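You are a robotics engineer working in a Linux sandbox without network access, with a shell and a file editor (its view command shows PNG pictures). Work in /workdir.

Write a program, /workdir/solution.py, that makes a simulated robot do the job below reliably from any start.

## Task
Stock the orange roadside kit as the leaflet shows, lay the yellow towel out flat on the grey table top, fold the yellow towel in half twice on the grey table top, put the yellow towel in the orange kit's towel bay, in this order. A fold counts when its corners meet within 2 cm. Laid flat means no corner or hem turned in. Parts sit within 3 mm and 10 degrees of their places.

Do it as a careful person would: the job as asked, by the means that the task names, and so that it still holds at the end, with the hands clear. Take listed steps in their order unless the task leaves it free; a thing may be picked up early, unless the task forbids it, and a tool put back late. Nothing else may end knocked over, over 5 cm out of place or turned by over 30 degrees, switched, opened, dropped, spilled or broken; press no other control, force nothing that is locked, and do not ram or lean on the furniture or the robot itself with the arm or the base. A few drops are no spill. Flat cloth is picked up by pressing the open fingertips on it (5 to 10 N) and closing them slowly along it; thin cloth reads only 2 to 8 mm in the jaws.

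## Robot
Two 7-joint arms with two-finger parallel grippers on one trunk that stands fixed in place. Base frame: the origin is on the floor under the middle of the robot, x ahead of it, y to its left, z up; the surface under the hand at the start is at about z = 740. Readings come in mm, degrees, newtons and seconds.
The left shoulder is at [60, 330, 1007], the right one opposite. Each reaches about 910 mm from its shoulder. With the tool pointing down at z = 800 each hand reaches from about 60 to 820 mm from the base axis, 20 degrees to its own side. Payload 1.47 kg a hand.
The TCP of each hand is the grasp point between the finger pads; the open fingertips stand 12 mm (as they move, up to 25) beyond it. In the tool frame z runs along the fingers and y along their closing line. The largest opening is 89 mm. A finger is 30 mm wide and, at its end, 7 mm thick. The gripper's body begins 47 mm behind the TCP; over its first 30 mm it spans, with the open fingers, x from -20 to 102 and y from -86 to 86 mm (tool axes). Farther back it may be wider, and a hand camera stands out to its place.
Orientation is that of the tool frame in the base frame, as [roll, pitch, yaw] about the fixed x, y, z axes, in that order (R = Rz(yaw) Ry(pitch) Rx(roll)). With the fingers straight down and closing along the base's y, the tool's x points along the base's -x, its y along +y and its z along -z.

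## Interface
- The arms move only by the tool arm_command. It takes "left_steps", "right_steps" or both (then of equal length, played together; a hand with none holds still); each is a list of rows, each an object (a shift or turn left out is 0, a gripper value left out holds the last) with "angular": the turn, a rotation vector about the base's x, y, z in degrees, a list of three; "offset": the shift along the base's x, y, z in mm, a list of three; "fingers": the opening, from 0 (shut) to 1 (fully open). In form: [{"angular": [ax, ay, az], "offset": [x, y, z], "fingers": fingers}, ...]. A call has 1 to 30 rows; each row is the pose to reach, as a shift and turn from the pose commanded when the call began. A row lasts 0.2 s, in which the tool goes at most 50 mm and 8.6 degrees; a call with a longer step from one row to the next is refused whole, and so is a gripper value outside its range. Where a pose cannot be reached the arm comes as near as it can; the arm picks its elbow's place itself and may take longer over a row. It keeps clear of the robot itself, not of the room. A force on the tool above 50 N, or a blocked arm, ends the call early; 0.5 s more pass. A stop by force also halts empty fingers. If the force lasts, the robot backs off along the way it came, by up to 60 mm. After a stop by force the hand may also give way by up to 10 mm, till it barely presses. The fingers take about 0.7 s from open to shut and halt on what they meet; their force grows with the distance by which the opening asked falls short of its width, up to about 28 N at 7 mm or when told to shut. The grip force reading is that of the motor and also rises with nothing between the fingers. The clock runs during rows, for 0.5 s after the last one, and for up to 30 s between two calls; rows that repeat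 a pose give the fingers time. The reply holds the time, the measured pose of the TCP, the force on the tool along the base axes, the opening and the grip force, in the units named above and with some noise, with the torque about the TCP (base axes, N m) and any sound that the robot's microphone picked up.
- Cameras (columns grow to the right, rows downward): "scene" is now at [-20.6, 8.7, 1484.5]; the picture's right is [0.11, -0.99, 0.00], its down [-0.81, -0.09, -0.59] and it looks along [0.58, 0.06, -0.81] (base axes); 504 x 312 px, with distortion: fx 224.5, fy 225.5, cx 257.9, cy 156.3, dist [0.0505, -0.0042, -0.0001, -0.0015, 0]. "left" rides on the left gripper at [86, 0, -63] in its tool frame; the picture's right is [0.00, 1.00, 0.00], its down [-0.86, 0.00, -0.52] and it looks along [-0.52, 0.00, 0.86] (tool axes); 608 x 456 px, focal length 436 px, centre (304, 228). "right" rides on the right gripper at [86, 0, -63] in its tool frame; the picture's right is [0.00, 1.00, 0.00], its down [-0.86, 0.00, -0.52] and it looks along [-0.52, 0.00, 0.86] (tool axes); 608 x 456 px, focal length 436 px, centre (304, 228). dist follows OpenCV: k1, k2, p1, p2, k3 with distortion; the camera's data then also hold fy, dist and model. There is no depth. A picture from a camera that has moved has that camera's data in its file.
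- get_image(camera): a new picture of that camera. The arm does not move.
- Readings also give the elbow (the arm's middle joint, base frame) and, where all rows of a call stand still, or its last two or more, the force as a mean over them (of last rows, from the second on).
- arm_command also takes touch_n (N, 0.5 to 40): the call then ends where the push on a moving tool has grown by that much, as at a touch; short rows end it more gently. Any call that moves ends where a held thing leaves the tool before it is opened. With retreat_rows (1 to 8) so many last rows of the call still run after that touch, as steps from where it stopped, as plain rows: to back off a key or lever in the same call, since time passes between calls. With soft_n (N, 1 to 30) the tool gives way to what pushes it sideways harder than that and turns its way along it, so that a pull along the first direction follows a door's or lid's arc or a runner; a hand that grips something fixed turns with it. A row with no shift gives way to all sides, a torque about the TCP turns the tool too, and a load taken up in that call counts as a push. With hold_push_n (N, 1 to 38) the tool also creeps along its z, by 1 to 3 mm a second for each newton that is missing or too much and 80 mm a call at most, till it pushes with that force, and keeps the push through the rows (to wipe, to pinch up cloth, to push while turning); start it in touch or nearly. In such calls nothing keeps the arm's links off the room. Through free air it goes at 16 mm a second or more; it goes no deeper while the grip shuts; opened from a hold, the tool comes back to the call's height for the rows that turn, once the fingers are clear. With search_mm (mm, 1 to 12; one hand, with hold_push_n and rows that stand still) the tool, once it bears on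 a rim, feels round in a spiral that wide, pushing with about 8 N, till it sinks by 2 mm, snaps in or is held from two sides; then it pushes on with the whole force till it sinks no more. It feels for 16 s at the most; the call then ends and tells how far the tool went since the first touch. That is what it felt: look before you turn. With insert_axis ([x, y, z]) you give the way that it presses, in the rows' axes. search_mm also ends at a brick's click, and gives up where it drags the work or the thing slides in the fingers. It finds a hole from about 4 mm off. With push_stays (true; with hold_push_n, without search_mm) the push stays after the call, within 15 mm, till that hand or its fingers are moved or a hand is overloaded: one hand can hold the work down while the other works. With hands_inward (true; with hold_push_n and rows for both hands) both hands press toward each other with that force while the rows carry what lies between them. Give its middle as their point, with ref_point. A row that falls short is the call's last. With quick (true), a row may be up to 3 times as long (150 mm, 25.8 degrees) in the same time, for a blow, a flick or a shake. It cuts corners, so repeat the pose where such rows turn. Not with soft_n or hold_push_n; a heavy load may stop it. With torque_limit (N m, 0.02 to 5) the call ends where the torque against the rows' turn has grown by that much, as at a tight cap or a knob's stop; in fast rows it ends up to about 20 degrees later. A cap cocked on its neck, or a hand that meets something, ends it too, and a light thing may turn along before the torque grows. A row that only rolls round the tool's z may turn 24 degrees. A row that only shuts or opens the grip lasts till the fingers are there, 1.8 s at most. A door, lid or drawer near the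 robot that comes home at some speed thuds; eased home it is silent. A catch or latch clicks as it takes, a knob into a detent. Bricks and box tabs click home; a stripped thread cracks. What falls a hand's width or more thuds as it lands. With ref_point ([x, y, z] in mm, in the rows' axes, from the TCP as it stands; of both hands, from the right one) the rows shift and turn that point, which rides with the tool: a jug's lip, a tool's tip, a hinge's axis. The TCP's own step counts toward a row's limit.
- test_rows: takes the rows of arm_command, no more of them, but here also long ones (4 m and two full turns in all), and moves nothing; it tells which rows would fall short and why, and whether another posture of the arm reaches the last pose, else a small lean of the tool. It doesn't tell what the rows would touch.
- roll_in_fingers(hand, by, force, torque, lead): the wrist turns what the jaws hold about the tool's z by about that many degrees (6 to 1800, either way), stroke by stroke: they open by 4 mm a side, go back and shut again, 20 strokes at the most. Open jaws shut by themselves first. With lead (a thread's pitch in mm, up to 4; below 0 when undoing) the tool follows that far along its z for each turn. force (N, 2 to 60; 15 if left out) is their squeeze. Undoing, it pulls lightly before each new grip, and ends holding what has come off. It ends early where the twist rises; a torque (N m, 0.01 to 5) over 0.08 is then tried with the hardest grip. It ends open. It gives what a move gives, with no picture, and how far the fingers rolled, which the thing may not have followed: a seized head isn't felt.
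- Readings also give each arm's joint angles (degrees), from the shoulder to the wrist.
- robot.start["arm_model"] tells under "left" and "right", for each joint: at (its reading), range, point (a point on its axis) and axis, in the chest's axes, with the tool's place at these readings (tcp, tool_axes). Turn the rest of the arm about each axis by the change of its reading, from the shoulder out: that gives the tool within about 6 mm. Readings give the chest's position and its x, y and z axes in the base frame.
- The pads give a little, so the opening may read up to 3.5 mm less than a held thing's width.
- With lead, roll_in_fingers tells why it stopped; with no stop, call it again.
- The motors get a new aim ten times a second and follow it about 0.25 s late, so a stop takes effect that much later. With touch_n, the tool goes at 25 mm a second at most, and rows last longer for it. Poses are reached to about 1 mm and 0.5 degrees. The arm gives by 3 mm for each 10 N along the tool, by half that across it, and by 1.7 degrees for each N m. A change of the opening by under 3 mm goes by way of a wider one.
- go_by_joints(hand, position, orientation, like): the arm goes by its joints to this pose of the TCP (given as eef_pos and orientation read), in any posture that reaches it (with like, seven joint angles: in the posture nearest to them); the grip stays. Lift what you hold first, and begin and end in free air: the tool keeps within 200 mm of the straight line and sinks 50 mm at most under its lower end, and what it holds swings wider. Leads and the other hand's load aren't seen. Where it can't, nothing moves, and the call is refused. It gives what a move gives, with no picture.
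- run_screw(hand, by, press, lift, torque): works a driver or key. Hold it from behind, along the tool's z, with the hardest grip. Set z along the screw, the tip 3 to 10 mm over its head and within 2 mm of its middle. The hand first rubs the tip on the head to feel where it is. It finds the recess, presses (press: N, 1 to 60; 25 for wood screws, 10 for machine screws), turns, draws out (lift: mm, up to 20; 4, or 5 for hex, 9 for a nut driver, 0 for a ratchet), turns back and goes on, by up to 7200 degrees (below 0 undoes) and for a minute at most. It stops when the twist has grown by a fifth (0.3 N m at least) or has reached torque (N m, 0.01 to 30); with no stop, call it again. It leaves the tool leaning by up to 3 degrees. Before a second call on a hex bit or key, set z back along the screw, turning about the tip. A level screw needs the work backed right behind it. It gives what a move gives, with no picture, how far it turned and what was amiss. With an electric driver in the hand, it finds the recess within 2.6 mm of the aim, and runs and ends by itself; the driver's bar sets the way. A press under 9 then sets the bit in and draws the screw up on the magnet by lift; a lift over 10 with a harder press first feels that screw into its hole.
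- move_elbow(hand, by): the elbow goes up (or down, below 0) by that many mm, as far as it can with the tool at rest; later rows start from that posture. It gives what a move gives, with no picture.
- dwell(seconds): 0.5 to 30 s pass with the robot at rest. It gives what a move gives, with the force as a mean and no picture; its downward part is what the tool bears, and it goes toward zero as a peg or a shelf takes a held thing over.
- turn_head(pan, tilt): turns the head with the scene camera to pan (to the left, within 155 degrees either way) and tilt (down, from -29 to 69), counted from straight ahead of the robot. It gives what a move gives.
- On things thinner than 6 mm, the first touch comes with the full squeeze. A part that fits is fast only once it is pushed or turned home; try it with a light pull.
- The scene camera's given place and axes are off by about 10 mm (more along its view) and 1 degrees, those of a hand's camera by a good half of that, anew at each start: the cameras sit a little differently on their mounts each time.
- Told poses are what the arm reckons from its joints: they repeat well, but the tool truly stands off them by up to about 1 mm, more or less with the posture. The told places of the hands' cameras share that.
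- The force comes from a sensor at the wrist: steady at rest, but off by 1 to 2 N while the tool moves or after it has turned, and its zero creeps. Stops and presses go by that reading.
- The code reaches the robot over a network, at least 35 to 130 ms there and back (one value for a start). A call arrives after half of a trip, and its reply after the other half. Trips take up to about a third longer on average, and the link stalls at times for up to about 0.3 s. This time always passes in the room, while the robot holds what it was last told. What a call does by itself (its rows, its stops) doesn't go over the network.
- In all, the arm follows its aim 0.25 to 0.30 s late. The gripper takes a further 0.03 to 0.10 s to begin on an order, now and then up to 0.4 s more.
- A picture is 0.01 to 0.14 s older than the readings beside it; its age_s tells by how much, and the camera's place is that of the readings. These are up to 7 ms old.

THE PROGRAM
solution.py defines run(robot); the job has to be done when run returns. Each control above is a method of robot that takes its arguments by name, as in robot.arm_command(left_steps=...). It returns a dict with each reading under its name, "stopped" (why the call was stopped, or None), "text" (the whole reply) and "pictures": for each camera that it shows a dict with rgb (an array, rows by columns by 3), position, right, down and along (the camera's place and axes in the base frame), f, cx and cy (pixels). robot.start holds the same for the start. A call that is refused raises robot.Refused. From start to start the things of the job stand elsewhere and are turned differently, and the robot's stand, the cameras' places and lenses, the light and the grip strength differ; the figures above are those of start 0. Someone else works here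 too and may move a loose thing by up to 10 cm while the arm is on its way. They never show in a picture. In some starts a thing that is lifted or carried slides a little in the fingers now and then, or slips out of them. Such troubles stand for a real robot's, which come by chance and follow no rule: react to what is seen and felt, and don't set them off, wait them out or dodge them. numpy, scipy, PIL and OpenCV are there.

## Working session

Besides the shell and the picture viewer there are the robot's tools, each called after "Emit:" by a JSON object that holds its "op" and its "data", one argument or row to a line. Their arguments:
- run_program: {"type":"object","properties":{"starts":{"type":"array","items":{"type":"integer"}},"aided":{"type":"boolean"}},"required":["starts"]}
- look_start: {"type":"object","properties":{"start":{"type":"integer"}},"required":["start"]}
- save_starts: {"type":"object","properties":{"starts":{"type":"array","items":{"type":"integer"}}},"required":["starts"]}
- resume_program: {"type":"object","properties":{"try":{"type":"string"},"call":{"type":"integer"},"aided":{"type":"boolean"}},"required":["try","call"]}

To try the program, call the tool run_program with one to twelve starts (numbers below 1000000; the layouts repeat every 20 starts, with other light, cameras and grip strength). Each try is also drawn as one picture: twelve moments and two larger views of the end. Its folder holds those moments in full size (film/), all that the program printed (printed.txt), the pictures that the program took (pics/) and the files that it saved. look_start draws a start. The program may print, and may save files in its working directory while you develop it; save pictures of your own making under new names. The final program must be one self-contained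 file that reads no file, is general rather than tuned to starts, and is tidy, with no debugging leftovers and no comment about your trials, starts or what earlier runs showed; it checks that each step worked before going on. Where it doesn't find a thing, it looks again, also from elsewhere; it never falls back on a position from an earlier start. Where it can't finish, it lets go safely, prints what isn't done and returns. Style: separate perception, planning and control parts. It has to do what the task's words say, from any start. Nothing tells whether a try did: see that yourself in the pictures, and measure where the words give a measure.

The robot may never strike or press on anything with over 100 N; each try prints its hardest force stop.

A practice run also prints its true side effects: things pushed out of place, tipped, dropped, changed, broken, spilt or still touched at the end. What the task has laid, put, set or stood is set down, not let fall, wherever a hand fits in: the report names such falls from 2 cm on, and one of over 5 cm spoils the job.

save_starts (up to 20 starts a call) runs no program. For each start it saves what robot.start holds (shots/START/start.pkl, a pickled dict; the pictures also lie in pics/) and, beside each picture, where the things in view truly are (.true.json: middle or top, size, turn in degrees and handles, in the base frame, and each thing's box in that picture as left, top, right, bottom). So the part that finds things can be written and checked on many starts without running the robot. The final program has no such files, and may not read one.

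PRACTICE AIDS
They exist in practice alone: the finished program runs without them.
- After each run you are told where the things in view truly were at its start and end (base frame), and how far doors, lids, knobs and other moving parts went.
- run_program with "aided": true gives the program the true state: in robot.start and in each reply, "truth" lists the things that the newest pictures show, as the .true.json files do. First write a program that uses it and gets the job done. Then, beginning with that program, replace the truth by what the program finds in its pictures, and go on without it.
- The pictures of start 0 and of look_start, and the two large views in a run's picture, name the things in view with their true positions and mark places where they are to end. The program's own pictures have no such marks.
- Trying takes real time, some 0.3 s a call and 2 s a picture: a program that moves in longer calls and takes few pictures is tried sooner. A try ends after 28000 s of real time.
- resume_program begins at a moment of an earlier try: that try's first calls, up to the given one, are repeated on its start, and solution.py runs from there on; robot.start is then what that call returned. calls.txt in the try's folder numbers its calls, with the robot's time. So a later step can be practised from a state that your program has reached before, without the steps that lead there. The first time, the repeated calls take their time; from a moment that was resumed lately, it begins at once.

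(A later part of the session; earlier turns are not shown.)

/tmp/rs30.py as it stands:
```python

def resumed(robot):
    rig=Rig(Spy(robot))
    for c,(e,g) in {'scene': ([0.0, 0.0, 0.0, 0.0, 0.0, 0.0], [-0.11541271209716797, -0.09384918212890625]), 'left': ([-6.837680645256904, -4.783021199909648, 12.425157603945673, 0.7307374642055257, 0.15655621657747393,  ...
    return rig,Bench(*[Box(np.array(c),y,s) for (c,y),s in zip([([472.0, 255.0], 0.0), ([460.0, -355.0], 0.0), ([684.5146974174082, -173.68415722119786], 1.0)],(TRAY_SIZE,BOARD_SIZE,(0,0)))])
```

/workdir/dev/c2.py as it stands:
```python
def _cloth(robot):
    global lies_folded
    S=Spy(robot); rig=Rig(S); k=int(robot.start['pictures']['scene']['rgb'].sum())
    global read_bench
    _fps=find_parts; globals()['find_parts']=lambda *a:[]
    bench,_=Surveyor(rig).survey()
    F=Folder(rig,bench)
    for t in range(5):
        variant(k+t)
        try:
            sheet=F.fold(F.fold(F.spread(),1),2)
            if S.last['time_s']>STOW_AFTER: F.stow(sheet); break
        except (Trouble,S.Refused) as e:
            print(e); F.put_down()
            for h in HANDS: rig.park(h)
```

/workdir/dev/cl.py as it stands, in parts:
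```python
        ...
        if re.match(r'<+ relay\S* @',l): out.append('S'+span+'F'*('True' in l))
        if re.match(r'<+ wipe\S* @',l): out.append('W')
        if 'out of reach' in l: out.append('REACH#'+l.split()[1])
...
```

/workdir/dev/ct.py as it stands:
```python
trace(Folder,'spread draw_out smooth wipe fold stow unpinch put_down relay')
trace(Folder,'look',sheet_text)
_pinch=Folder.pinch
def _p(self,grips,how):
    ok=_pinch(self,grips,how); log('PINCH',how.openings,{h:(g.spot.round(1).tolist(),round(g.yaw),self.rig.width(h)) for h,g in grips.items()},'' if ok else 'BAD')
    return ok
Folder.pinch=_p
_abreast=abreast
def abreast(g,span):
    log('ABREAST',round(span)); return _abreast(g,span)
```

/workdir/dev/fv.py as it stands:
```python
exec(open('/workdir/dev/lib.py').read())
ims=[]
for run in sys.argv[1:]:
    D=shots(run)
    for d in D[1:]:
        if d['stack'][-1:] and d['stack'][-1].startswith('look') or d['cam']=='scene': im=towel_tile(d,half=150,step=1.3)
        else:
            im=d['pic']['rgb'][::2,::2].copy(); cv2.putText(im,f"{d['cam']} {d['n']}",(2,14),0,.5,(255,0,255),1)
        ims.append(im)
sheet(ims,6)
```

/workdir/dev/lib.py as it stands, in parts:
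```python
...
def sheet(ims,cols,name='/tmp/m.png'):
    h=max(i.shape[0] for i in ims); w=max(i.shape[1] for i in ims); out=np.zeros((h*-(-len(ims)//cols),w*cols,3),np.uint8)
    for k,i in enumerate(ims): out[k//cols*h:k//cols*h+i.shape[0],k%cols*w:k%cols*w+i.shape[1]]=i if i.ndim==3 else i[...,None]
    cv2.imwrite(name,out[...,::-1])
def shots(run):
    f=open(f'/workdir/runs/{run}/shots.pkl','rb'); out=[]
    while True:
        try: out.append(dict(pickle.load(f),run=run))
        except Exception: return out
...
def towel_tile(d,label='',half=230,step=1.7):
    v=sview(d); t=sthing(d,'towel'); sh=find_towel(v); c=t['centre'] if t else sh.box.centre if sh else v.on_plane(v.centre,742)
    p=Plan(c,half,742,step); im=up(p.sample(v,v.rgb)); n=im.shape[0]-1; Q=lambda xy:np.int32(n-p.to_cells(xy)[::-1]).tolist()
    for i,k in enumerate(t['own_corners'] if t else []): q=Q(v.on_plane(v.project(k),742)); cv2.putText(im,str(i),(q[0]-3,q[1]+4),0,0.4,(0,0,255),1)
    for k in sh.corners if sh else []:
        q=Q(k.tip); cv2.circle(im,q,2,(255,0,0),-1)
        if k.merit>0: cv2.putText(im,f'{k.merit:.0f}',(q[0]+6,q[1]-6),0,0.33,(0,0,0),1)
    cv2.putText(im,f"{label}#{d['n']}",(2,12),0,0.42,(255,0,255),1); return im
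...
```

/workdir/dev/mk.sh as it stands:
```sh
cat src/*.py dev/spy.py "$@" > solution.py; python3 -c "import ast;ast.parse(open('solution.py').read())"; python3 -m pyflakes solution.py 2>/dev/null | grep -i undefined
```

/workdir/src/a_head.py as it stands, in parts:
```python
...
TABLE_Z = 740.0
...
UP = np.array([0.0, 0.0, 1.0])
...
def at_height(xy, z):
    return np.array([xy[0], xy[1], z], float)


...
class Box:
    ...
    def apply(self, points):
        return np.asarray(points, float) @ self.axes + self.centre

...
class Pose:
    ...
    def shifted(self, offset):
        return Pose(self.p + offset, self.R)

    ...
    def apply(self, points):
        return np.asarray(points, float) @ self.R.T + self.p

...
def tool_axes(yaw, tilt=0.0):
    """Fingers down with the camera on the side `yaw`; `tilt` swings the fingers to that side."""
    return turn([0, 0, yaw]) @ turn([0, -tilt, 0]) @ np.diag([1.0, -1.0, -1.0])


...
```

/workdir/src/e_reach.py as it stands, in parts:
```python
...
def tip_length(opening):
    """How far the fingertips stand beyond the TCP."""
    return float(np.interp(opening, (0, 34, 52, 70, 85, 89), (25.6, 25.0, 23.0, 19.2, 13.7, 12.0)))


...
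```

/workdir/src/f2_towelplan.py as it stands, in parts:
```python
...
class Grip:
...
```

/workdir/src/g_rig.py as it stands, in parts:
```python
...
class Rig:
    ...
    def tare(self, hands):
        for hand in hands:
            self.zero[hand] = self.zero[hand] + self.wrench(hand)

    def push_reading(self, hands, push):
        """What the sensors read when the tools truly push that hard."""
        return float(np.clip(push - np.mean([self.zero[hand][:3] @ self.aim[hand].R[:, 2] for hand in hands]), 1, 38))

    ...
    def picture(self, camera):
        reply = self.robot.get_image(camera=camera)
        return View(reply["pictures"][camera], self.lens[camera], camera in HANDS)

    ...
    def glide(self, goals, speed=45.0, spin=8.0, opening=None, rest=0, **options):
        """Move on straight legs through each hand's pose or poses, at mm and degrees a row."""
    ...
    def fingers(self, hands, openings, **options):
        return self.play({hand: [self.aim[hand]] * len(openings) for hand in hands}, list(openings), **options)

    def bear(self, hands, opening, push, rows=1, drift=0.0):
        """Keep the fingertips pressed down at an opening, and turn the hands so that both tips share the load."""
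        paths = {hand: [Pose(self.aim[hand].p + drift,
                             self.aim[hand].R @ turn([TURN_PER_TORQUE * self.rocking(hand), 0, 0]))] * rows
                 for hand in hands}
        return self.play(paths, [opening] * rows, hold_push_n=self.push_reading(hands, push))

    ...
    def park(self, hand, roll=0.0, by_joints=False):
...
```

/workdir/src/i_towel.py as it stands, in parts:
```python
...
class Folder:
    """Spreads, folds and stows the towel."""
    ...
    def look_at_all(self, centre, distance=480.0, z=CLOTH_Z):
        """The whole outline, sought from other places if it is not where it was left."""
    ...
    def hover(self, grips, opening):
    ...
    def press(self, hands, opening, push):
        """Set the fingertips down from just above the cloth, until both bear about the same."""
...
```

Emit:
{"op": "run_program", "data": {
  "starts": [6,26,46,66,10,30,50,70,15,35,55,75],
  "aided": true
}}

```text
start 6: the program ran to its end; ended at 684 s after 406 calls; force stops 0; side effects: rk towel is still touched; picture: runs/045_start6/film.png
truly, at the start (base frame, mm): green grease pot middle [456.0, -196.0, 767.0], turned 120.0 degrees; red tape roll middle [792.0, -237.0, 749.0], turned 77.0 degrees; spare wheel bearing middle [727.0, -320.0, 750.0], turned -34.0 degrees; yellow paste bottle middle [445.0, -412.0, 774.0], turned 178.0 degrees; gold wheel nut middle [516.0, -391.0, 755.0], turned 69.0 degrees; gold wheel nut middle [371.0, -321.0, 764.0], turned -61.0 degrees; gold wheel nut middle [675.0, -130.0, 755.0], turned 51.0 degrees; blue penlight middle [690.0, -398.0, 778.0], turned 30.0 degrees; yellow towel middle [468.0, 3.0, 755.0], its own corners [[546.0, 80.0, 741.0], [539.0, -78.0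, 741.0], [451.0, -109.0, 741.0], [393.0, 37.0, 742.0]], 37% lying open; grey table top top [670.0, 45.0, 740.0], turned -90.0 degrees; orange kit's towel bay top [457.0, 355.0, 744.0], turned -90.0 degrees; orange kit tray middle [522.0, 355.0, 750.0], turned -90.0 degrees; roadside kit leaflet middle [841.0, 95.0, 873.0], turned -89.0 degrees
truly, at the end (base frame, mm): green grease pot middle [456.0, -196.0, 767.0], turned 120.0 degrees; spare wheel bearing middle [727.0, -320.0, 750.0], turned -34.0 degrees; yellow paste bottle middle [445.0, -412.0, 774.0], turned 178.0 degrees; gold wheel nut middle [516.0, -391.0, 755.0], turned 69.0 degrees; gold wheel nut middle [371.0, -321.0, 764.0], turned -61.0 degrees; gold wheel nut middle [675.0, -130.0, 755.0], turned 51.0 degrees; blue penlight middle [690.0, -398.0, 778.0], turned 30.0 degrees; yellow towel middle [357.0, 40.0, 949.0], its own corners [[361.0, 186.0, 814.0], [361.0, 185.0, 1032.0], [363.0, -110.0, 1035.0], [353.0, -94.0, 816.0]], 9% lying open; grey table top top [670.0, 45.0, 740.0], turned -90.0 degrees; orange kit's towel bay top [457.0, 355.0, 744.0], turned -90.0 degrees; spares board middle [510.0, -255.0, 744.0], turned -90.0 degrees; orange kit tray middle [522.0, 355.0, 750.0], turned -90.0 degrees

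start 26: the program ran to its end; ended at 682 s after 391 calls; force stops 0; side effects: none; picture: runs/045_start26/film.png
truly, at the start (base frame, mm): green grease pot middle [456.0, -196.0, 767.0], turned 120.0 degrees; red tape roll middle [792.0, -237.0, 749.0], turned 77.0 degrees; spare wheel bearing middle [727.0, -320.0, 750.0], turned -34.0 degrees; yellow paste bottle middle [445.0, -412.0, 774.0], turned 178.0 degrees; gold wheel nut middle [516.0, -391.0, 755.0], turned 69.0 degrees; gold wheel nut middle [371.0, -321.0, 764.0], turned -61.0 degrees; gold wheel nut middle [675.0, -130.0, 755.0], turned 51.0 degrees; blue penlight middle [690.0, -398.0, 778.0], turned 30.0 degrees; yellow towel middle [468.0, 3.0, 755.0], its own corners [[546.0, 80.0, 741.0], [539.0, -78.0, 741.0], [451.0, -109.0, 741.0], [393.0, 37.0, 742.0]], 37% lying open; grey table top top [670.0, 45.0, 740.0], turned -90.0 degrees; orange kit's towel bay top [457.0, 355.0, 744.0], turned -90.0 degrees; spares board middle [510.0, -255.0, 744.0], turned -90.0 degrees; orange kit tray middle [522.0, 355.0, 750.0], turned -90.0 degrees
truly, at the end (base frame, mm): green grease pot middle [456.0, -196.0, 767.0], turned 120.0 degrees; yellow paste bottle middle [445.0, -412.0, 774.0], turned 178.0 degrees; gold wheel nut middle [516.0, -391.0, 755.0], turned 69.0 degrees; gold wheel nut middle [371.0, -321.0, 764.0], turned -61.0 degrees; gold wheel nut middle [691.0, -133.0, 755.0], turned 33.0 degrees; blue penlight middle [690.0, -398.0, 778.0], turned 30.0 degrees; yellow towel middle [475.0, 37.0, 742.0], its own corners [[326.0, -112.0, 741.0], [616.0, -102.0, 742.0], [626.0, 182.0, 741.0], [329.0, 182.0, 747.0]], 100% lying open; grey table top top [670.0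, 45.0, 740.0], turned -90.0 degrees; orange kit's towel bay top [457.0, 355.0, 744.0], turned -90.0 degrees; spares board middle [510.0, -255.0, 744.0], turned -90.0 degrees; orange kit tray middle [522.0, 355.0, 750.0], turned -90.0 degrees

start 46: the program ran to its end; ended at 680 s after 367 calls; force stops 0; side effects: none; picture: runs/045_start46/film.png
truly, at the start (base frame, mm): green grease pot middle [456.0, -196.0, 767.0], turned 120.0 degrees; red tape roll middle [792.0, -237.0, 749.0], turned 77.0 degrees; spare wheel bearing middle [727.0, -320.0, 750.0], turned -34.0 degrees; yellow paste bottle middle [445.0, -412.0, 774.0], turned 178.0 degrees; gold wheel nut middle [516.0, -391.0, 755.0], turned 69.0 degrees; gold wheel nut middle [371.0, -321.0, 764.0], turned -61.0 degrees; gold wheel nut middle [675.0, -130.0, 755.0], turned 51.0 degrees; blue penlight middle [690.0, -398.0, 778.0], turned 30.0 degrees; yellow towel middle [468.0, 3.0, 755.0], its own corners [[546.0, 80.0, 741.0], [539.0, -78.0, 741.0], [451.0, -109.0, 741.0], [393.0, 37.0, 742.0]], 37% lying open; grey table top top [670.0, 45.0, 740.0], turned -90.0 degrees; orange kit's towel bay top [457.0, 355.0, 744.0], turned -90.0 degrees; spares board middle [510.0, -255.0, 744.0], turned -90.0 degrees; orange kit tray middle [522.0, 355.0, 750.0], turned -90.0 degrees
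truly, at the end (base frame, mm): green grease pot middle [456.0, -196.0, 767.0], turned 120.0 degrees; red tape roll middle [792.0, -237.0, 749.0], turned 77.0 degrees; spare wheel bearing middle [727.0, -320.0, 750.0], turned -34.0 degrees; yellow paste bottle middle [445.0, -412.0, 774.0], turned 178.0 degrees; gold wheel nut middle [516.0, -391.0, 755.0], turned 69.0 degrees; gold wheel nut middle [371.0, -321.0, 764.0], turned -61.0 degrees; gold wheel nut middle [675.0, -130.0, 755.0], turned 51.0 degrees; blue penlight middle [690.0, -398.0, 778.0], turned 30.0 degrees; yellow towel middle [634.0, 31.0, 750.0], its own corners [[633.0, 135.0, 743.0], [621.0, 169.0, 741.0], [718.0, -40.0, 756.0], [552.0, -75.0, 741.0]], 34% lying open; grey table top top [670.0, 45.0, 740.0], turned -90.0 degrees; orange kit's towel bay top [457.0, 355.0, 744.0], turned -90.0 degrees; spares board middle [510.0, -255.0, 744.0], turned -90.0 degrees; roadside kit leaflet middle [841.0, 95.0, 873.0], turned -89.0 degrees; orange kit tray middle [522.0, 355.0, 750.0], turned -90.0 degrees

start 66: the program ran to its end; ended at 680 s after 374 calls; force stops 0; side effects: rk towel is still touched; picture: runs/045_start66/film.png
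truly, at the start (base frame, mm): green grease pot middle [456.0, -196.0, 767.0], turned 120.0 degrees; red tape roll middle [792.0, -237.0, 749.0], turned 77.0 degrees; spare wheel bearing middle [727.0, -320.0, 750.0], turned -34.0 degrees; yellow paste bottle middle [445.0, -412.0, 774.0], turned 178.0 degrees; gold wheel nut middle [516.0, -391.0, 755.0], turned 69.0 degrees; gold wheel nut middle [371.0, -321.0, 764.0], turned -61.0 degrees; gold wheel nut middle [675.0, -130.0, 755.0], turned 51.0 degrees; blue penlight middle [690.0, -398.0, 778.0], turned 30.0 degrees; yellow towel middle [468.0, 3.0, 755.0], its own corners [[546.0, 80.0, 741.0], [539.0, -78.0, 741.0], [451.0, -109.0, 741.0], [393.0, 37.0, 742.0]], 37% lying open; grey table top top [670.0, 45.0, 740.0], turned -90.0 degrees; orange kit's towel bay top [457.0, 355.0, 744.0], turned -90.0 degrees; orange kit tray middle [522.0, 355.0, 750.0], turned -90.0 degrees
truly, at the end (base frame, mm): green grease pot middle [456.0, -196.0, 767.0], turned 120.0 degrees; red tape roll middle [792.0, -237.0, 749.0], turned 77.0 degrees; spare wheel bearing middle [727.0, -320.0, 750.0], turned -34.0 degrees; yellow paste bottle middle [445.0, -412.0, 774.0], turned 178.0 degrees; gold wheel nut middle [516.0, -391.0, 755.0], turned 69.0 degrees; gold wheel nut middle [371.0, -321.0, 764.0], turned -61.0 degrees; gold wheel nut middle [675.0, -130.0, 755.0], turned 51.0 degrees; blue penlight middle [690.0, -398.0, 778.0], turned 30.0 degrees; yellow towel middle [654.0, 22.0, 1009.0], its own corners [[648.0, -158.0, 1069.0], [654.0, -36.0, 964.0], [651.0, 216.0, 1035.0], [670.0, 42.0, 870.0]], 16% lying open; grey table top top [670.0, 45.0, 740.0], turned -90.0 degrees; orange kit's towel bay top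 [457.0, 355.0, 744.0], turned -90.0 degrees; roadside kit leaflet middle [841.0, 95.0, 873.0], turned -89.0 degrees; orange kit tray middle [522.0, 355.0, 750.0], turned -90.0 degrees; spares board middle [510.0, -255.0, 744.0], turned -90.0 degrees

start 10: the program ran to its end; ended at 681 s after 389 calls; force stops 0; side effects: none; picture: runs/045_start10/film.png
truly, at the start (base frame, mm): green grease pot middle [312.0, -256.0, 764.0], turned -8.0 degrees; red tape roll middle [522.0, -519.0, 749.0], turned 96.0 degrees; spare wheel bearing middle [620.0, -326.0, 756.0], turned -131.0 degrees; yellow paste bottle middle [604.0, -496.0, 774.0], turned 63.0 degrees; gold wheel nut middle [419.0, -475.0, 755.0], turned -121.0 degrees; gold wheel nut middle [431.0, -364.0, 764.0], turned -80.0 degrees; gold wheel nut middle [641.0, -217.0, 755.0], turned -47.0 degrees; blue penlight middle [371.0, -519.0, 778.0], turned 18.0 degrees; yellow towel middle [486.0, -63.0, 754.0], its own corners [[509.0, 43.0, 741.0], [605.0, -84.0, 741.0], [531.0, -170.0, 741.0], [427.0, -82.0, 741.0]], 38% lying open; grey table top top [620.0, -55.0, 740.0], turned -90.0 degrees; orange kit's towel bay top [407.0, 255.0, 744.0], turned -90.0 degrees; spares board middle [460.0, -355.0, 744.0], turned -90.0 degrees; orange kit tray middle [472.0, 255.0, 750.0], turned -90.0 degrees; roadside kit leaflet middle [781.0, -172.0, 873.0], turned -89.0 degrees
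truly, at the end (base frame, mm): green grease pot middle [312.0, -256.0, 764.0], turned -7.0 degrees; red tape roll middle [522.0, -519.0, 749.0], turned 96.0 degrees; spare wheel bearing middle [620.0, -326.0, 756.0], turned -131.0 degrees; yellow paste bottle middle [604.0, -496.0, 774.0], turned 63.0 degrees; gold wheel nut middle [419.0, -475.0, 755.0], turned -121.0 degrees; gold wheel nut middle [431.0, -364.0, 764.0], turned -80.0 degrees; gold wheel nut middle [644.0, -217.0, 755.0], turned -43.0 degrees; blue penlight middle [371.0, -519.0, 778.0], turned 18.0 degrees; yellow towel middle [433.0, -63.0, 742.0], its own corners [[287.0, 85.0, 741.0], [283.0, -208.0, 742.0], [579.0, -214.0, 744.0], [575.0, 75.0, 755.0]], 100% lying open; grey table top top [620.0, -55.0, 740.0], turned -90.0 degrees; orange kit's towel bay top [407.0, 255.0, 744.0], turned -90.0 degrees; orange kit tray middle [472.0, 255.0, 750.0], turned -90.0 degrees; spares board middle [460.0, -355.0, 744.0], turned -90.0 degrees

start 30: the program ran to its end; ended at 682 s after 373 calls; force stops 0; side effects: none; picture: runs/045_start30/film.png
truly, at the start (base frame, mm): green grease pot middle [312.0, -256.0, 764.0], turned -8.0 degrees; red tape roll middle [522.0, -519.0, 749.0], turned 96.0 degrees; spare wheel bearing middle [620.0, -326.0, 756.0], turned -131.0 degrees; yellow paste bottle middle [604.0, -496.0, 774.0], turned 63.0 degrees; gold wheel nut middle [419.0, -475.0, 755.0], turned -121.0 degrees; gold wheel nut middle [431.0, -364.0, 764.0], turned -80.0 degrees; gold wheel nut middle [641.0, -217.0, 755.0], turned -47.0 degrees; blue penlight middle [371.0, -519.0, 778.0], turned 18.0 degrees; yellow towel middle [486.0, -63.0, 754.0],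 its own corners [[509.0, 43.0, 741.0], [605.0, -84.0, 741.0], [531.0, -170.0, 741.0], [427.0, -82.0, 741.0]], 38% lying open; grey table top top [620.0, -55.0, 740.0], turned -90.0 degrees; orange kit's towel bay top [407.0, 255.0, 744.0], turned -90.0 degrees; orange kit tray middle [472.0, 255.0, 750.0], turned -90.0 degrees; spares board middle [460.0, -355.0, 744.0], turned -90.0 degrees
truly, at the end (base frame, mm): green grease pot middle [312.0, -256.0, 764.0], turned -8.0 degrees; red tape roll middle [522.0, -519.0, 749.0], turned 96.0 degrees; spare wheel bearing middle [620.0, -326.0, 756.0], turned -131.0 degrees; yellow paste bottle middle [604.0, -496.0, 774.0], turned 63.0 degrees; gold wheel nut middle [419.0, -475.0, 755.0], turned -121.0 degrees; gold wheel nut middle [431.0, -364.0, 764.0], turned -80.0 degrees; gold wheel nut middle [643.0, -217.0, 755.0], turned -49.0 degrees; blue penlight middle [371.0, -519.0, 778.0], turned 18.0 degrees; yellow towel middle [500.0, -98.0, 750.0], its own corners [[385.0, -56.0, 741.0], [582.0, -204.0, 741.0], [481.0, -185.0, 741.0], [436.0, -116.0, 752.0]], 41% lying open; grey table top top [620.0, -55.0, 740.0], turned -90.0 degrees; orange kit's towel bay top [407.0, 255.0, 744.0], turned -90.0 degrees; roadside kit leaflet middle [781.0, -172.0, 873.0], turned -89.0 degrees; spares board middle [460.0, -355.0, 744.0], turned -90.0 degrees; orange kit tray middle [472.0, 255.0, 750.0], turned -90.0 degrees

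start 50: the program ran to its end; ended at 682 s after 383 calls; force stops 0; side effects: rk towel is still touched; picture: runs/045_start50/film.png
truly, at the start (base frame, mm): green grease pot middle [312.0, -256.0, 764.0], turned -8.0 degrees; red tape roll middle [522.0, -519.0, 749.0], turned 96.0 degrees; spare wheel bearing middle [620.0, -326.0, 756.0], turned -131.0 degrees; yellow paste bottle middle [604.0, -496.0, 774.0], turned 63.0 degrees; gold wheel nut middle [419.0, -475.0, 755.0], turned -121.0 degrees; gold wheel nut middle [431.0, -364.0, 764.0], turned -80.0 degrees; gold wheel nut middle [641.0, -217.0, 755.0], turned -47.0 degrees; blue penlight middle [371.0, -519.0, 778.0], turned 18.0 degrees; yellow towel middle [486.0, -63.0, 754.0], its own corners [[509.0, 43.0, 741.0], [605.0, -84.0, 741.0], [531.0, -170.0, 741.0], [427.0, -82.0, 741.0]], 38% lying open; grey table top top [620.0, -55.0, 740.0], turned -90.0 degrees; orange kit's towel bay top [407.0, 255.0, 744.0], turned -90.0 degrees; spares board middle [460.0, -355.0, 744.0], turned -90.0 degrees; roadside kit leaflet middle [781.0, -172.0, 873.0], turned -89.0 degrees; orange kit tray middle [472.0, 255.0, 750.0], turned -90.0 degrees
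truly, at the end (base frame, mm): green grease pot middle [312.0, -256.0, 764.0], turned -8.0 degrees; spare wheel bearing middle [620.0, -326.0, 756.0], turned -131.0 degrees; gold wheel nut middle [419.0, -475.0, 755.0], turned -121.0 degrees; gold wheel nut middle [431.0, -364.0, 764.0], turned -80.0 degrees; gold wheel nut middle [641.0, -217.0, 755.0], turned -47.0 degrees; blue penlight middle [371.0, -519.0, 778.0], turned 18.0 degrees; yellow towel middle [368.0, -11.0, 750.0], its own corners [[426.0, 122.0, 748.0], [446.0, -44.0, 741.0], [361.0, -141.0, 741.0], [404.0, 50.0, 752.0]], 28% lying open; grey table top top [620.0, -55.0, 740.0], turned -90.0 degrees; orange kit's towel bay top [407.0, 255.0, 744.0], turned -90.0 degrees; spares board middle [460.0, -355.0, 744.0], turned -90.0 degrees; orange kit tray middle [472.0, 255.0, 750.0], turned -90.0 degrees; roadside kit leaflet middle [781.0, -172.0, 873.0], turned -89.0 degrees

start 70: the program ran to its end; ended at 569 s after 317 calls; force stops 0; side effects: none; picture: runs/045_start70/film.png
truly, at the start (base frame, mm): green grease pot middle [312.0, -256.0, 764.0], turned -8.0 degrees; red tape roll middle [522.0, -519.0, 749.0], turned 96.0 degrees; spare wheel bearing middle [620.0, -326.0, 756.0], turned -131.0 degrees; yellow paste bottle middle [604.0, -496.0, 774.0], turned 63.0 degrees; gold wheel nut middle [419.0, -475.0, 755.0], turned -121.0 degrees; gold wheel nut middle [431.0, -364.0, 764.0], turned -80.0 degrees; gold wheel nut middle [641.0, -217.0, 755.0], turned -47.0 degrees; blue penlight middle [371.0, -519.0, 778.0], turned 18.0 degrees; yellow towel middle [486.0, -63.0, 754.0], its own corners [[509.0, 43.0, 741.0], [605.0, -84.0, 741.0], [531.0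, -170.0, 741.0], [427.0, -82.0, 741.0]], 38% lying open; grey table top top [620.0, -55.0, 740.0], turned -90.0 degrees; orange kit's towel bay top [407.0, 255.0, 744.0], turned -90.0 degrees; spares board middle [460.0, -355.0, 744.0], turned -90.0 degrees; orange kit tray middle [472.0, 255.0, 750.0], turned -90.0 degrees; roadside kit leaflet middle [781.0, -172.0, 873.0], turned -89.0 degrees
truly, at the end (base frame, mm): green grease pot middle [312.0, -256.0, 764.0], turned -8.0 degrees; red tape roll middle [522.0, -519.0, 749.0], turned 96.0 degrees; spare wheel bearing middle [620.0, -326.0, 756.0], turned -131.0 degrees; yellow paste bottle middle [604.0, -496.0, 774.0], turned 63.0 degrees; gold wheel nut middle [419.0, -475.0, 755.0], turned -121.0 degrees; gold wheel nut middle [431.0, -364.0, 764.0], turned -80.0 degrees; gold wheel nut middle [641.0, -217.0, 755.0], turned -47.0 degrees; blue penlight middle [371.0, -519.0, 778.0], turned 18.0 degrees; yellow towel middle [396.0, 262.0, 749.0], its own corners [[321.0, 209.0, 750.0], [334.0, 193.0, 756.0], [332.0, 191.0, 750.0], [325.0, 195.0, 745.0]], 25% lying open; grey table top top [620.0, -55.0, 740.0], turned -90.0 degrees; orange kit's towel bay top [407.0, 255.0, 744.0], turned -90.0 degrees; orange kit tray middle [472.0, 255.0, 750.0], turned -90.0 degrees; spares board middle [460.0, -355.0, 744.0], turned -90.0 degrees

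start 15: the program ran to its end; ended at 681 s after 348 calls; force stops 0; side effects: rk case is still touched; rk towel is still touched; picture: runs/045_start15/film.png
truly, at the start (base frame, mm): green grease pot middle [728.0, -286.0, 758.0], turned 99.0 degrees; red tape roll middle [436.0, -338.0, 758.0], turned 113.0 degrees; spare wheel bearing middle [600.0, -206.0, 750.0], turned -63.0 degrees; yellow paste bottle middle [257.0, -499.0, 774.0], turned -3.0 degrees; gold wheel nut middle [327.0, -320.0, 764.0], turned 64.0 degrees; gold wheel nut middle [317.0, -477.0, 755.0], turned 76.0 degrees; gold wheel nut middle [218.0, -292.0, 750.0], turned 104.0 degrees; blue penlight middle [432.0, -247.0, 787.0], turned -47.0 degrees; yellow towel middle [436.0, -56.0, 754.0], its own corners [[478.0, 52.0, 741.0], [542.0, -93.0, 741.0], [471.0, -147.0, 741.0], [361.0, -81.0, 741.0]], 37% lying open; grey table top top [570.0, -55.0, 740.0], turned -90.0 degrees; orange kit's towel bay top [357.0, 255.0, 744.0], turned -90.0 degrees; spares board middle [397.0, -319.0, 744.0], turned -97.0 degrees; orange kit tray middle [422.0, 255.0, 750.0], turned -90.0 degrees; roadside kit leaflet middle [762.0, -8.0, 873.0], turned -93.0 degrees
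truly, at the end (base frame, mm): red tape roll middle [436.0, -338.0, 758.0], turned 113.0 degrees; spare wheel bearing middle [601.0, -206.0, 750.0], turned -63.0 degrees; gold wheel nut middle [327.0, -320.0, 764.0], turned 64.0 degrees; gold wheel nut middle [218.0, -292.0, 750.0], turned 104.0 degrees; blue penlight middle [432.0, -247.0, 787.0], turned -47.0 degrees; yellow towel middle [497.0, -57.0, 745.0], its own corners [[538.0, 133.0, 745.0], [368.0, -90.0, 742.0], [589.0, -243.0, 758.0], [404.0, -83.0, 741.0]], 46% lying open; grey table top top [570.0, -55.0, 740.0], turned -90.0 degrees; orange kit's towel bay top [357.0, 264.0, 744.0], turned -88.0 degrees; orange kit tray middle [422.0, 266.0, 750.0], turned -88.0 degrees; spares board middle [397.0, -319.0, 744.0], turned -97.0 degrees; roadside kit leaflet middle [762.0, -8.0, 873.0], turned -93.0 degrees

start 35: the program ran to its end; ended at 681 s after 376 calls; force stops 0; side effects: rk towel is still touched; picture: runs/045_start35/film.png
truly, at the start (base frame, mm): green grease pot middle [728.0, -286.0, 758.0], turned 99.0 degrees; red tape roll middle [436.0, -338.0, 758.0], turned 113.0 degrees; spare wheel bearing middle [600.0, -206.0, 750.0], turned -63.0 degrees; gold wheel nut middle [327.0, -320.0, 764.0], turned 64.0 degrees; gold wheel nut middle [218.0, -292.0, 750.0], turned 104.0 degrees; blue penlight middle [432.0, -247.0, 787.0], turned -47.0 degrees; yellow towel middle [436.0, -56.0, 754.0], its own corners [[478.0, 51.0, 741.0], [542.0, -93.0, 741.0], [471.0, -147.0, 741.0], [361.0, -81.0, 741.0]], 37% lying open; grey table top top [570.0, -55.0, 740.0], turned -90.0 degrees; orange kit's towel bay top [357.0, 255.0, 744.0], turned -90.0 degrees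; spares board middle [396.0, -319.0, 744.0], turned -97.0 degrees; orange kit tray middle [422.0, 255.0, 750.0], turned -90.0 degrees; roadside kit leaflet middle [762.0, -8.0, 873.0], turned -93.0 degrees
truly, at the end (base frame, mm): green grease pot middle [728.0, -286.0, 758.0], turned 99.0 degrees; red tape roll middle [436.0, -338.0, 758.0], turned 113.0 degrees; spare wheel bearing middle [600.0, -206.0, 750.0], turned -63.0 degrees; yellow paste bottle middle [256.0, -499.0, 774.0], turned -3.0 degrees; gold wheel nut middle [327.0, -320.0, 764.0], turned 64.0 degrees; gold wheel nut middle [218.0, -292.0, 750.0], turned 104.0 degrees; blue penlight middle [432.0, -247.0, 787.0], turned -47.0 degrees; yellow towel middle [377.0, -33.0, 741.0], its own corners [[522.0, 114.0, 741.0], [516.0, -170.0, 750.0], [240.0, -186.0, 743.0], [245.0, 96.0, 740.0]], 98% lying open; grey table top top [570.0, -55.0, 740.0], turned -90.0 degrees; orange kit's towel bay top [360.0, 259.0, 744.0], turned -88.0 degrees; spares board middle [396.0, -319.0, 744.0], turned -97.0 degrees; orange kit tray middle [425.0, 260.0, 750.0], turned -88.0 degrees

start 55: the program ran to its end; ended at 680 s after 394 calls; force stops 0; side effects: rk towel is still touched; picture: runs/045_start55/film.png
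truly, at the start (base frame, mm): green grease pot middle [728.0, -286.0, 758.0], turned 99.0 degrees; red tape roll middle [436.0, -338.0, 758.0], turned 113.0 degrees; spare wheel bearing middle [600.0, -206.0, 750.0], turned -63.0 degrees; yellow paste bottle middle [257.0, -499.0, 774.0], turned -3.0 degrees; gold wheel nut middle [327.0, -320.0, 764.0], turned 64.0 degrees; gold wheel nut middle [317.0, -477.0, 755.0], turned 76.0 degrees; gold wheel nut middle [218.0, -292.0, 750.0], turned 104.0 degrees; blue penlight middle [432.0, -247.0, 787.0], turned -47.0 degrees; yellow towel middle [436.0, -56.0, 754.0], its own corners [[478.0, 52.0, 741.0], [542.0, -93.0, 741.0], [471.0, -147.0, 741.0], [361.0, -81.0, 741.0]], 37% lying open; grey table top top [570.0, -55.0, 740.0], turned -90.0 degrees; orange kit's towel bay top [357.0, 255.0, 744.0], turned -90.0 degrees; orange kit tray middle [422.0, 255.0, 750.0], turned -90.0 degrees; roadside kit leaflet middle [762.0, -8.0, 873.0], turned -93.0 degrees; spares board middle [397.0, -319.0, 744.0], turned -97.0 degrees
truly, at the end (base frame, mm): green grease pot middle [728.0, -286.0, 758.0], turned 99.0 degrees; red tape roll middle [436.0, -338.0, 758.0], turned 113.0 degrees; spare wheel bearing middle [600.0, -206.0, 750.0], turned -63.0 degrees; yellow paste bottle middle [257.0, -499.0, 774.0], turned -3.0 degrees; gold wheel nut middle [327.0, -320.0, 764.0], turned 64.0 degrees; gold wheel nut middle [317.0, -477.0, 755.0], turned 76.0 degrees; gold wheel nut middle [218.0, -292.0, 750.0], turned 104.0 degrees; blue penlight middle [432.0, -247.0, 787.0], turned -47.0 degrees; yellow towel middle [381.0, -52.0, 746.0], its own corners [[297.0, 53.0, 745.0], [305.0, -144.0, 748.0], [495.0, -208.0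, 741.0], [515.0, 82.0, 742.0]], 74% lying open; grey table top top [570.0, -55.0, 740.0], turned -90.0 degrees; orange kit's towel bay top [357.0, 255.0, 744.0], turned -90.0 degrees; spares board middle [397.0, -319.0, 744.0], turned -97.0 degrees; orange kit tray middle [422.0, 255.0, 750.0], turned -90.0 degrees

start 75: the program ran to its end; ended at 681 s after 386 calls; force stops 0; side effects: none; picture: runs/045_start75/film.png
truly, at the start (base frame, mm): green grease pot middle [728.0, -286.0, 758.0], turned 99.0 degrees; red tape roll middle [436.0, -338.0, 758.0], turned 113.0 degrees; spare wheel bearing middle [600.0, -206.0, 750.0], turned -63.0 degrees; yellow paste bottle middle [257.0, -499.0, 774.0], turned -3.0 degrees; gold wheel nut middle [327.0, -320.0, 764.0], turned 64.0 degrees; gold wheel nut middle [317.0, -477.0, 755.0], turned 76.0 degrees; gold wheel nut middle [218.0, -292.0, 750.0], turned 104.0 degrees; blue penlight middle [432.0, -247.0, 787.0], turned -47.0 degrees; yellow towel middle [436.0, -56.0, 754.0], its own corners [[478.0, 52.0, 741.0], [542.0, -93.0, 741.0], [471.0, -147.0, 741.0], [361.0, -81.0, 741.0]], 37% lying open; grey table top top [570.0, -55.0, 740.0], turned -90.0 degrees; orange kit's towel bay top [357.0, 255.0, 744.0], turned -90.0 degrees; spares board middle [397.0, -319.0, 744.0], turned -97.0 degrees; orange kit tray middle [422.0, 255.0, 750.0], turned -90.0 degrees; roadside kit leaflet middle [762.0, -8.0, 873.0], turned -93.0 degrees
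truly, at the end (base frame, mm): green grease pot middle [728.0, -286.0, 758.0], turned 99.0 degrees; red tape roll middle [436.0, -338.0, 758.0], turned 113.0 degrees; spare wheel bearing middle [600.0, -206.0, 750.0], turned -63.0 degrees; yellow paste bottle middle [257.0, -499.0, 774.0], turned -3.0 degrees; gold wheel nut middle [327.0, -320.0, 764.0], turned 64.0 degrees; gold wheel nut middle [317.0, -477.0, 755.0], turned 76.0 degrees; gold wheel nut middle [218.0, -292.0, 750.0], turned 104.0 degrees; blue penlight middle [432.0, -247.0, 787.0], turned -47.0 degrees; yellow towel middle [418.0, -40.0, 754.0], its own corners [[533.0, 111.0, 742.0], [476.0, -120.0, 743.0], [284.0, -110.0, 741.0], [377.0, -50.0, 741.0]], 37% lying open; grey table top top [570.0, -55.0, 740.0], turned -90.0 degrees; orange kit's towel bay top [357.0, 256.0, 744.0], turned -90.0 degrees; spares board middle [397.0, -319.0, 744.0], turned -97.0 degrees
```

```bash
cd /workdir && sed -i "s/        if re.match(r'<+ wipe/        if re.match(r'<+ draw_out\\\\S* @',l): out.append('D'+'H'*('True' in l))\n        if re.match(r'<+ wipe/" dev/cl.py && python3 dev/cl.py 045
```

```text
6: V1 p52(r3.2) D p52(l3.2,r2.8) S254F p52(l2.8,r2.8) S257 FLAT@118 1.0 p50(l2.8,r2.8) F1 [-3,-1][-2,-1] p74(l3.2,r13.6)! p74(l3.2,r4.4)! [a pinch has rumpled the towel] V0 p52(l3.6,r7.2) S250F p52(l2.8,r3.2) S250 p52(l2.8,r12.4) S246 p52(l2.8,r2.4) S261 W W p52(l2.8,r2.4) S259F p52(l2.4,r3.2) S264 p52(l2.8,r3.2) [TIMEUP] 683.6s/2188
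10: V0 p52(r3.0) D p52(l2.2,r2.2) S256F p52(l3.0,r3.0) S256 FLAT@117 1.0 p50(l3.3,r3.0) F1 [-1,5][-1,3] p84(l6.3,r4.1) F2 <52> dx28 dy47 dz1 [the corners of a fold do not meet] V1 p52(l3.7) DH p52(r4.4) DH p52(l3.7,r5.2) S228F p52(l4.1,r3.0) S293 p52(r2.2) DH p52(l7.8,r10.7) S277F p52(l3.3,r3.0) S242 p52(l3.0,r3.0) S259 [TIMEUP] 681.2s/2123
15: V1 p52(r3.2) D p52(l2.8,r3.2) S309F p52(l2.4,r2.8) S253 W FLAT@141 0.99 p50(l3.2,r3.2) F1 [-4,4][-1,1] p74(l6.4,r14.0) STOP#182(stopped in row 16 (lef) [a move ended early: stopped in row 16 (l] V0 p52(l3.6) DH p52(l5.2) DH p52(r2.8) DH p52(l2.4,r2.8) S260F p52(r2.8) DH p52(l11.6,r3.2) [TIMEUP] 680.5s/2009
26: V0 p52(l4.9) D p52(l3.1,r2.8) S255F p52(l2.4,r2.8) S257 FLAT@119 1.0 p50(l2.8,r2.8) F1 [-3,-1][-2,-6] p84(l3.5,r3.5)! [a pinch has rumpled the towel] V1 p52(l2.8,r3.5) S269F p52(l2.8,r3.5) S312 p52(l3.1,r5.9) S211 p52(l2.4) DH p52(l2.4,r2.8) S318F p52(l2.8,r3.5) S244 p52(l3.1,r2.8) S253 p52(l2.8,r2.4) S257 [TIMEUP] 682.0s/2204
30: V1 p52(r2.9) D p52(l3.2,r2.9) S304F p52(l2.3,r2.9) S219 W W W p52(l3.2,r2.3) S251F p52(l2.9,r2.9) S260 W FLAT@238 0.99 p50(l2.9,r3.2) F1 [-1,-3][-2,2] p74(l4.9,r4.9) F2 <22> dx13 dy18 dz10 [the corners of a fold do not meet] V0 p52(l2.9) DH p52(r2.9) DH p52(r4.9) DH [TIMEUP] 681.8s/1999
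35: V0 p52(r2.7) D p52(l3.5,r2.3) S224F p52(l3.1,r2.7) S301 p52(r2.7) DH p52(l3.5,r2.3) S225F p52(l5.1,r2.3) S211 p52(r2.3) DH p52(l2.7,r3.1) S225F p52(l3.1,r2.7) S270 p52(l3.9,r3.1) S231 p52(l2.7,r4.7) S254 W [TIMEUP] 681.0s/2231
46: V1 p52(r2.9) D p52(l3.1,r2.9) S251F p52(l3.1,r2.9) S257 FLAT@120 1.0 p50(l3.1,r3.1) F1 [-2,0][-1,-3] p74(l7.2,r7.9) F2 <64> dx43 dy48 dz0 [the corners of a fold do not meet] V0 p52(l4.3) DH p52(r9.1) DH p52(r6.7) DH p52(l3.6,r7.9) S243F p52(r3.6) DH p52(l10.8,r4.1) S237F p52(l6.0,r4.1) S214 [TIMEUP] 680.3s/2414
50: V0 p52(r2.8) D p52(l3.1,r3.5) S317F p52(l2.4,r3.1) S179 p52(l3.1) REACH#137 REACH#draw_out:left:True REACH#spread REACH#a [a move ended early: left hand out of rea] V1 p52(r3.1) DH p52(l3.1,r1.8) [the towel slipped out of a hand] V0 p52(l5.9) DH p52(l3.8) DH p52(l6.6,r3.5) S241F p52(l4.5,r7.7) S267 p52(l3.8) DH p52(l5.2) DH p52(l5.2,r4.9) [TIMEUP] 681.6s/2391
55: V0 p52(r2.9) D p52(l2.9,r3.1) S235F p52(l2.4,r2.4) S257 FLAT@119 1.0 p50(l2.9,r2.9) F1 [-2,-10][-3,-4] p84(l7.6,r4.0) STOP#157(stopped in row 15 (lef) [a move ended early: stopped in row 15 (l] V1 p52(r3.1) DH p52(l7.2,r3.6) S259F p52(l4.8,r7.6) S247 p52(l9.2) DH p52(l6.8,r13.7) S265F p52(l6.8,r2.9) S263 p52(l2.9) DH p52(l2.9,r13.7) S244F p52(l2.9,r3.6) [TIMEUP] 680.3s/2370
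66: V1 p52(r2.9) D p52(l2.4,r2.4) S246F p52(l2.9,r2.4) S259 FLAT@117 0.99 p50(l2.9,r2.9) F1 [-4,-4][-1,-3] p74(l4.0,r13.6) F2 <71> dx57 dy42 dz0 [the corners of a fold do not meet] V0 p52(l13.1) DH p52(r3.2) DH p52(l2.4,r1.6) S219F p52(l3.5,r2.9) S228 p52(l2.9) DH p52(r3.2) DH p52(r6.4) DH p52(l2.9,r2.9) [TIMEUP] 680.2s/2186
70: V0 p52(r2.7) D p52(l3.2,r2.7) S318F p52(l2.7,r2.7) S255 W W p52(l3.2,r2.7) S261F p52(l2.4,r2.4) S259 p52(l2.7,r2.7) S257 W FLAT@247 1.0 p50(l2.7,r2.7) F1 [-5,-3][-2,-4] p84(l8.8,r5.3) F2 <16> dx11 dy12 dz6 p44(l4.1) ST <21> dx13 dy18 dz11 569.1s/1645
75: V1 p52(r3.1) D p52(l2.3,r3.1) S303F p52(l2.3,r2.3) S256 FLAT@121 1.0 p50(l3.1,r2.7) F1 [-3,-3][-2,2] p74(l8.0,r5.2) F2 <10> dx5 dy7 dz6 V0 p52(l8.0) DH p52(r7.1) DH p52(r4.4) DH p52(l4.4,r4.4) S192F p52(l4.4,r3.6) S225 p52(l2.7) DH p52(l3.1,r4.0) S240F p52(l2.3) DH [TIMEUP] 680.7s/2421
```

```bash
cd /workdir
python3 dev/pl.py 045_start15 180 182 | cut -c1-260 | tail -2; grep "# 157 " runs/045_start55/log.txt | sed 's/ M\[[^]]*\]//g' | cut -c1-400; python3 - <<'EOF'
exec(open('/workdir/dev/lib.py').read())
ims=[]
for s in (6,10,15,26,30,46,55,66,70,75):
    D=[d for d in shots(f'045_start{s}') if d['stack'][:1] in(['fold:2'],['stow'])]
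    ims+=[towel_tile(d,str(s),half=170,step=1.5) for d in D]
sheet(ims,6)
EOF
```

```text
PRINT a move ended early: 16 (left hand): the arm was blocked (arm near the other arm); the commanded pose is now the measured one
> put_down
  # 157 arm 260.2 770 l p[396.4,-45.0,790.2] F[-0.3,0.3,-1.8] w7.2 o[138.9,0.0,0.0] j[-27,46,58,139,-35,-2,51] r p[272.1,-47.4,792.9] F[1.6,1.2,0.2] w4.0 o[-138.5,-0.1,179.9] j[25,31,41,117,-33,83,-92] STOP stopped in row 15 (left hand): the arm was blocked (arm near the other arm); the commanded pose is now the measured one {'stops so far': 1}
```

View /tmp/m.png

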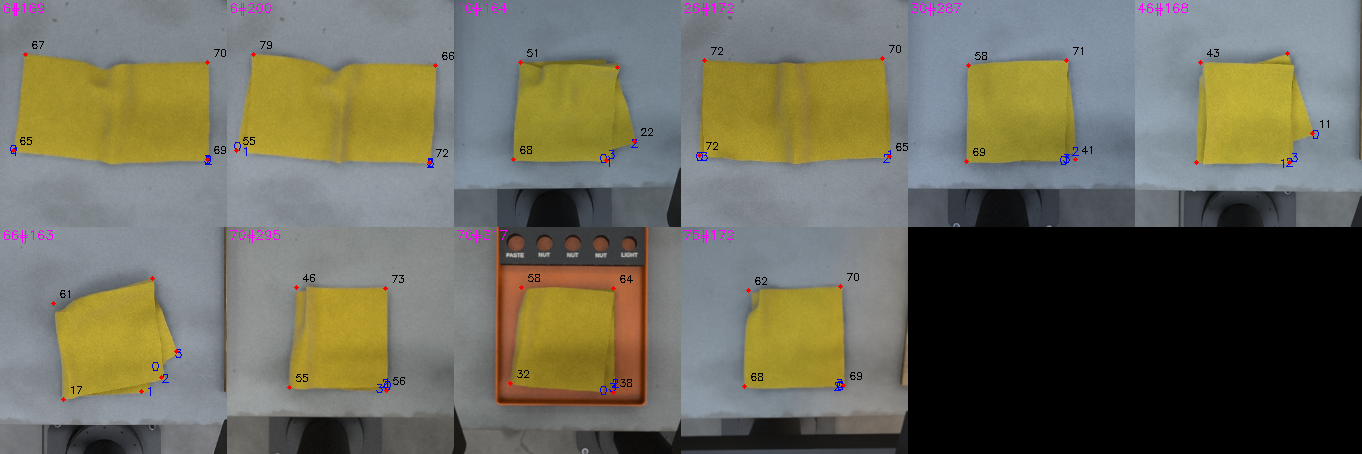

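```bash
cd /workdir && cat > /tmp/e0.py <<'EOF'
def gather(robot,trials):
    rig,bench=resumed(robot); F=Folder(rig,bench)
    sheet=F.look_at_all(bench.middle,430); box=sheet.box
    rig.park('left'); first=True
    for (x,y),ops,push,rows in trials:
        g=Grip(box.apply([x-box.size[0]/2,y]),box.yaw+180); grips={"right":g}
        if first: F.hover(grips,ops[0]); first=False
        else:
            rig.glide({'right':Pose(at_height(g.spot,TABLE_Z+tip_length(ops[0])+10),tool_axes(g.yaw))},opening=ops[0],rest=3); rig.tare(grips)
        F.press(grips,ops[0],push)
        for a,o in zip(ops,ops[1:]):
            if rows>1: rig.fingers(grips,np.linspace(a,o,rows+1)[1:],hold_push_n=rig.push_reading(grips,push))
            else: rig.bear(grips,o,push)
        rig.picture('right')
        for o in ops[-2::-1]: rig.bear(grips,o,push)
        rig.glide({h: rig.aim[h].shifted(20*UP) for h in grips},speed=10)
EOF
cat > /tmp/e.py <<'EOF'
run=lambda r:gather(r,[((16,0),(62,46,31),10,5),((16,-74),(62,46,31),6,5),((16,74),(44,32,20),10,4),((30,-49),(62,46,31),10,1),((4,49),(62,46,31),10,1),((16,-98),(62,46,31),10,1),((16,98),(62,46,31),10,10),((16,-12),(70,55,40),10,1)])
EOF
sh dev/mk.sh dev/ct.py /tmp/rs30.py /tmp/e0.py /tmp/e.py; sed -i 's/\[::2,::2\]/[226:386,190:420]/; s/sheet(ims,6)/sheet([cv2.resize(i,None,fx=1.5,fy=1.5) for i in ims],4)/' dev/fv.py
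```

```text
(no output)
```

Emit:
{"op": "resume_program", "data": {
  "try": "031_start30",
  "call": 119,
  "aided": true
}}

```text
start 30: the program ran to its end; ended at 330 s after 94 calls; force stops 0; side effects: none; picture: runs/046_start30/film.png
truly, at the start (base frame, mm): green grease pot middle [312.0, -256.0, 764.0], turned -8.0 degrees; red tape roll middle [522.0, -519.0, 749.0], turned 96.0 degrees; spare wheel bearing middle [620.0, -326.0, 756.0], turned -131.0 degrees; yellow paste bottle middle [604.0, -496.0, 774.0], turned 63.0 degrees; gold wheel nut middle [419.0, -475.0, 755.0], turned -121.0 degrees; gold wheel nut middle [431.0, -364.0, 764.0], turned -80.0 degrees; gold wheel nut middle [641.0, -217.0, 755.0], turned -47.0 degrees; blue penlight middle [371.0, -519.0, 778.0], turned 18.0 degrees; yellow towel middle [486.0, -63.0, 754.0], its own corners [[509.0, 43.0, 741.0], [605.0, -84.0, 741.0], [531.0, -170.0, 741.0], [427.0, -82.0, 741.0]], 38% lying open; grey table top top [620.0, -55.0, 740.0], turned -90.0 degrees; orange kit's towel bay top [407.0, 255.0, 744.0], turned -90.0 degrees; orange kit tray middle [472.0, 255.0, 750.0], turned -90.0 degrees; spares board middle [460.0, -355.0, 744.0], turned -90.0 degrees
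truly, at the end (base frame, mm): green grease pot middle [312.0, -256.0, 764.0], turned -8.0 degrees; red tape roll middle [522.0, -519.0, 749.0], turned 96.0 degrees; spare wheel bearing middle [620.0, -326.0, 756.0], turned -131.0 degrees; gold wheel nut middle [419.0, -475.0, 755.0], turned -121.0 degrees; gold wheel nut middle [431.0, -364.0, 764.0], turned -80.0 degrees; gold wheel nut middle [641.0, -217.0, 755.0], turned -47.0 degrees; blue penlight middle [371.0, -519.0, 778.0], turned 18.0 degrees; yellow towel middle [424.0, 1.0, 743.0], its own corners [[405.0, 146.0, 741.0], [379.0, 146.0, 741.0], [298.0, -93.0, 741.0], [331.0, -121.0, 749.0]], 52% lying open; grey table top top [620.0, -55.0, 740.0], turned -90.0 degrees; orange kit's towel bay top [407.0, 255.0, 744.0], turned -90.0 degrees; spares board middle [460.0, -355.0, 744.0], turned -90.0 degrees; orange kit tray middle [472.0, 255.0, 750.0], turned -90.0 degrees; roadside kit leaflet middle [781.0, -172.0, 873.0], turned -89.0 degrees
```

```bash
cd /workdir; grep -h "TOWEL\|SHEET" runs/046_start30/log.txt | cut -c1-130; python3 dev/fv.py 046_start30
```

```text
  # 3 get_image left TOWEL [[381, 87, 741], [374, 85, 743], [376, -212, 745], [378, -207, 743]] 0.51 752.0
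< look:left:0:31:430 @ 3 SHEET c[446.8 -64.4] yaw 0.4 size[147.9 296.7] share 0.509 over 2.2 gaps[ 2.8  1.7 -0.9  1. ] whole True
  # 13 get_image right TOWEL [[371, 71, 741], [366, 65, 743], [367, -194, 745], [369, -188, 743]] 0.48 767.0
  # 22 get_image right TOWEL [[371, 74, 741], [366, 70, 743], [376, -194, 746], [378, -188, 743]] 0.49 761.0
  # 35 get_image right TOWEL [[385, 96, 741], [382, 91, 743], [353, -179, 744], [361, -181, 742]] 0.49 758.0
  # 46 get_image right TOWEL [[379, 96, 741], [347, 53, 741], [356, -163, 744], [362, -166, 742]] 0.47 761.0
  # 58 get_image right TOWEL [[381, 109, 741], [355, 94, 741], [317, -134, 741], [336, -146, 742]] 0.47 761.0
  # 70 get_image right TOWEL [[389, 109, 741], [361, 98, 741], [329, -173, 751], [352, -178, 748]] 0.49 759.0
  # 79 get_image right TOWEL [[402, 139, 741], [377, 134, 741], [295, -71, 741], [326, -103, 749]] 0.49 768.0
  # 91 get_image right TOWEL [[405, 146, 741], [379, 145, 741], [314, -99, 741], [335, -103, 748]] 0.48 767.0
```

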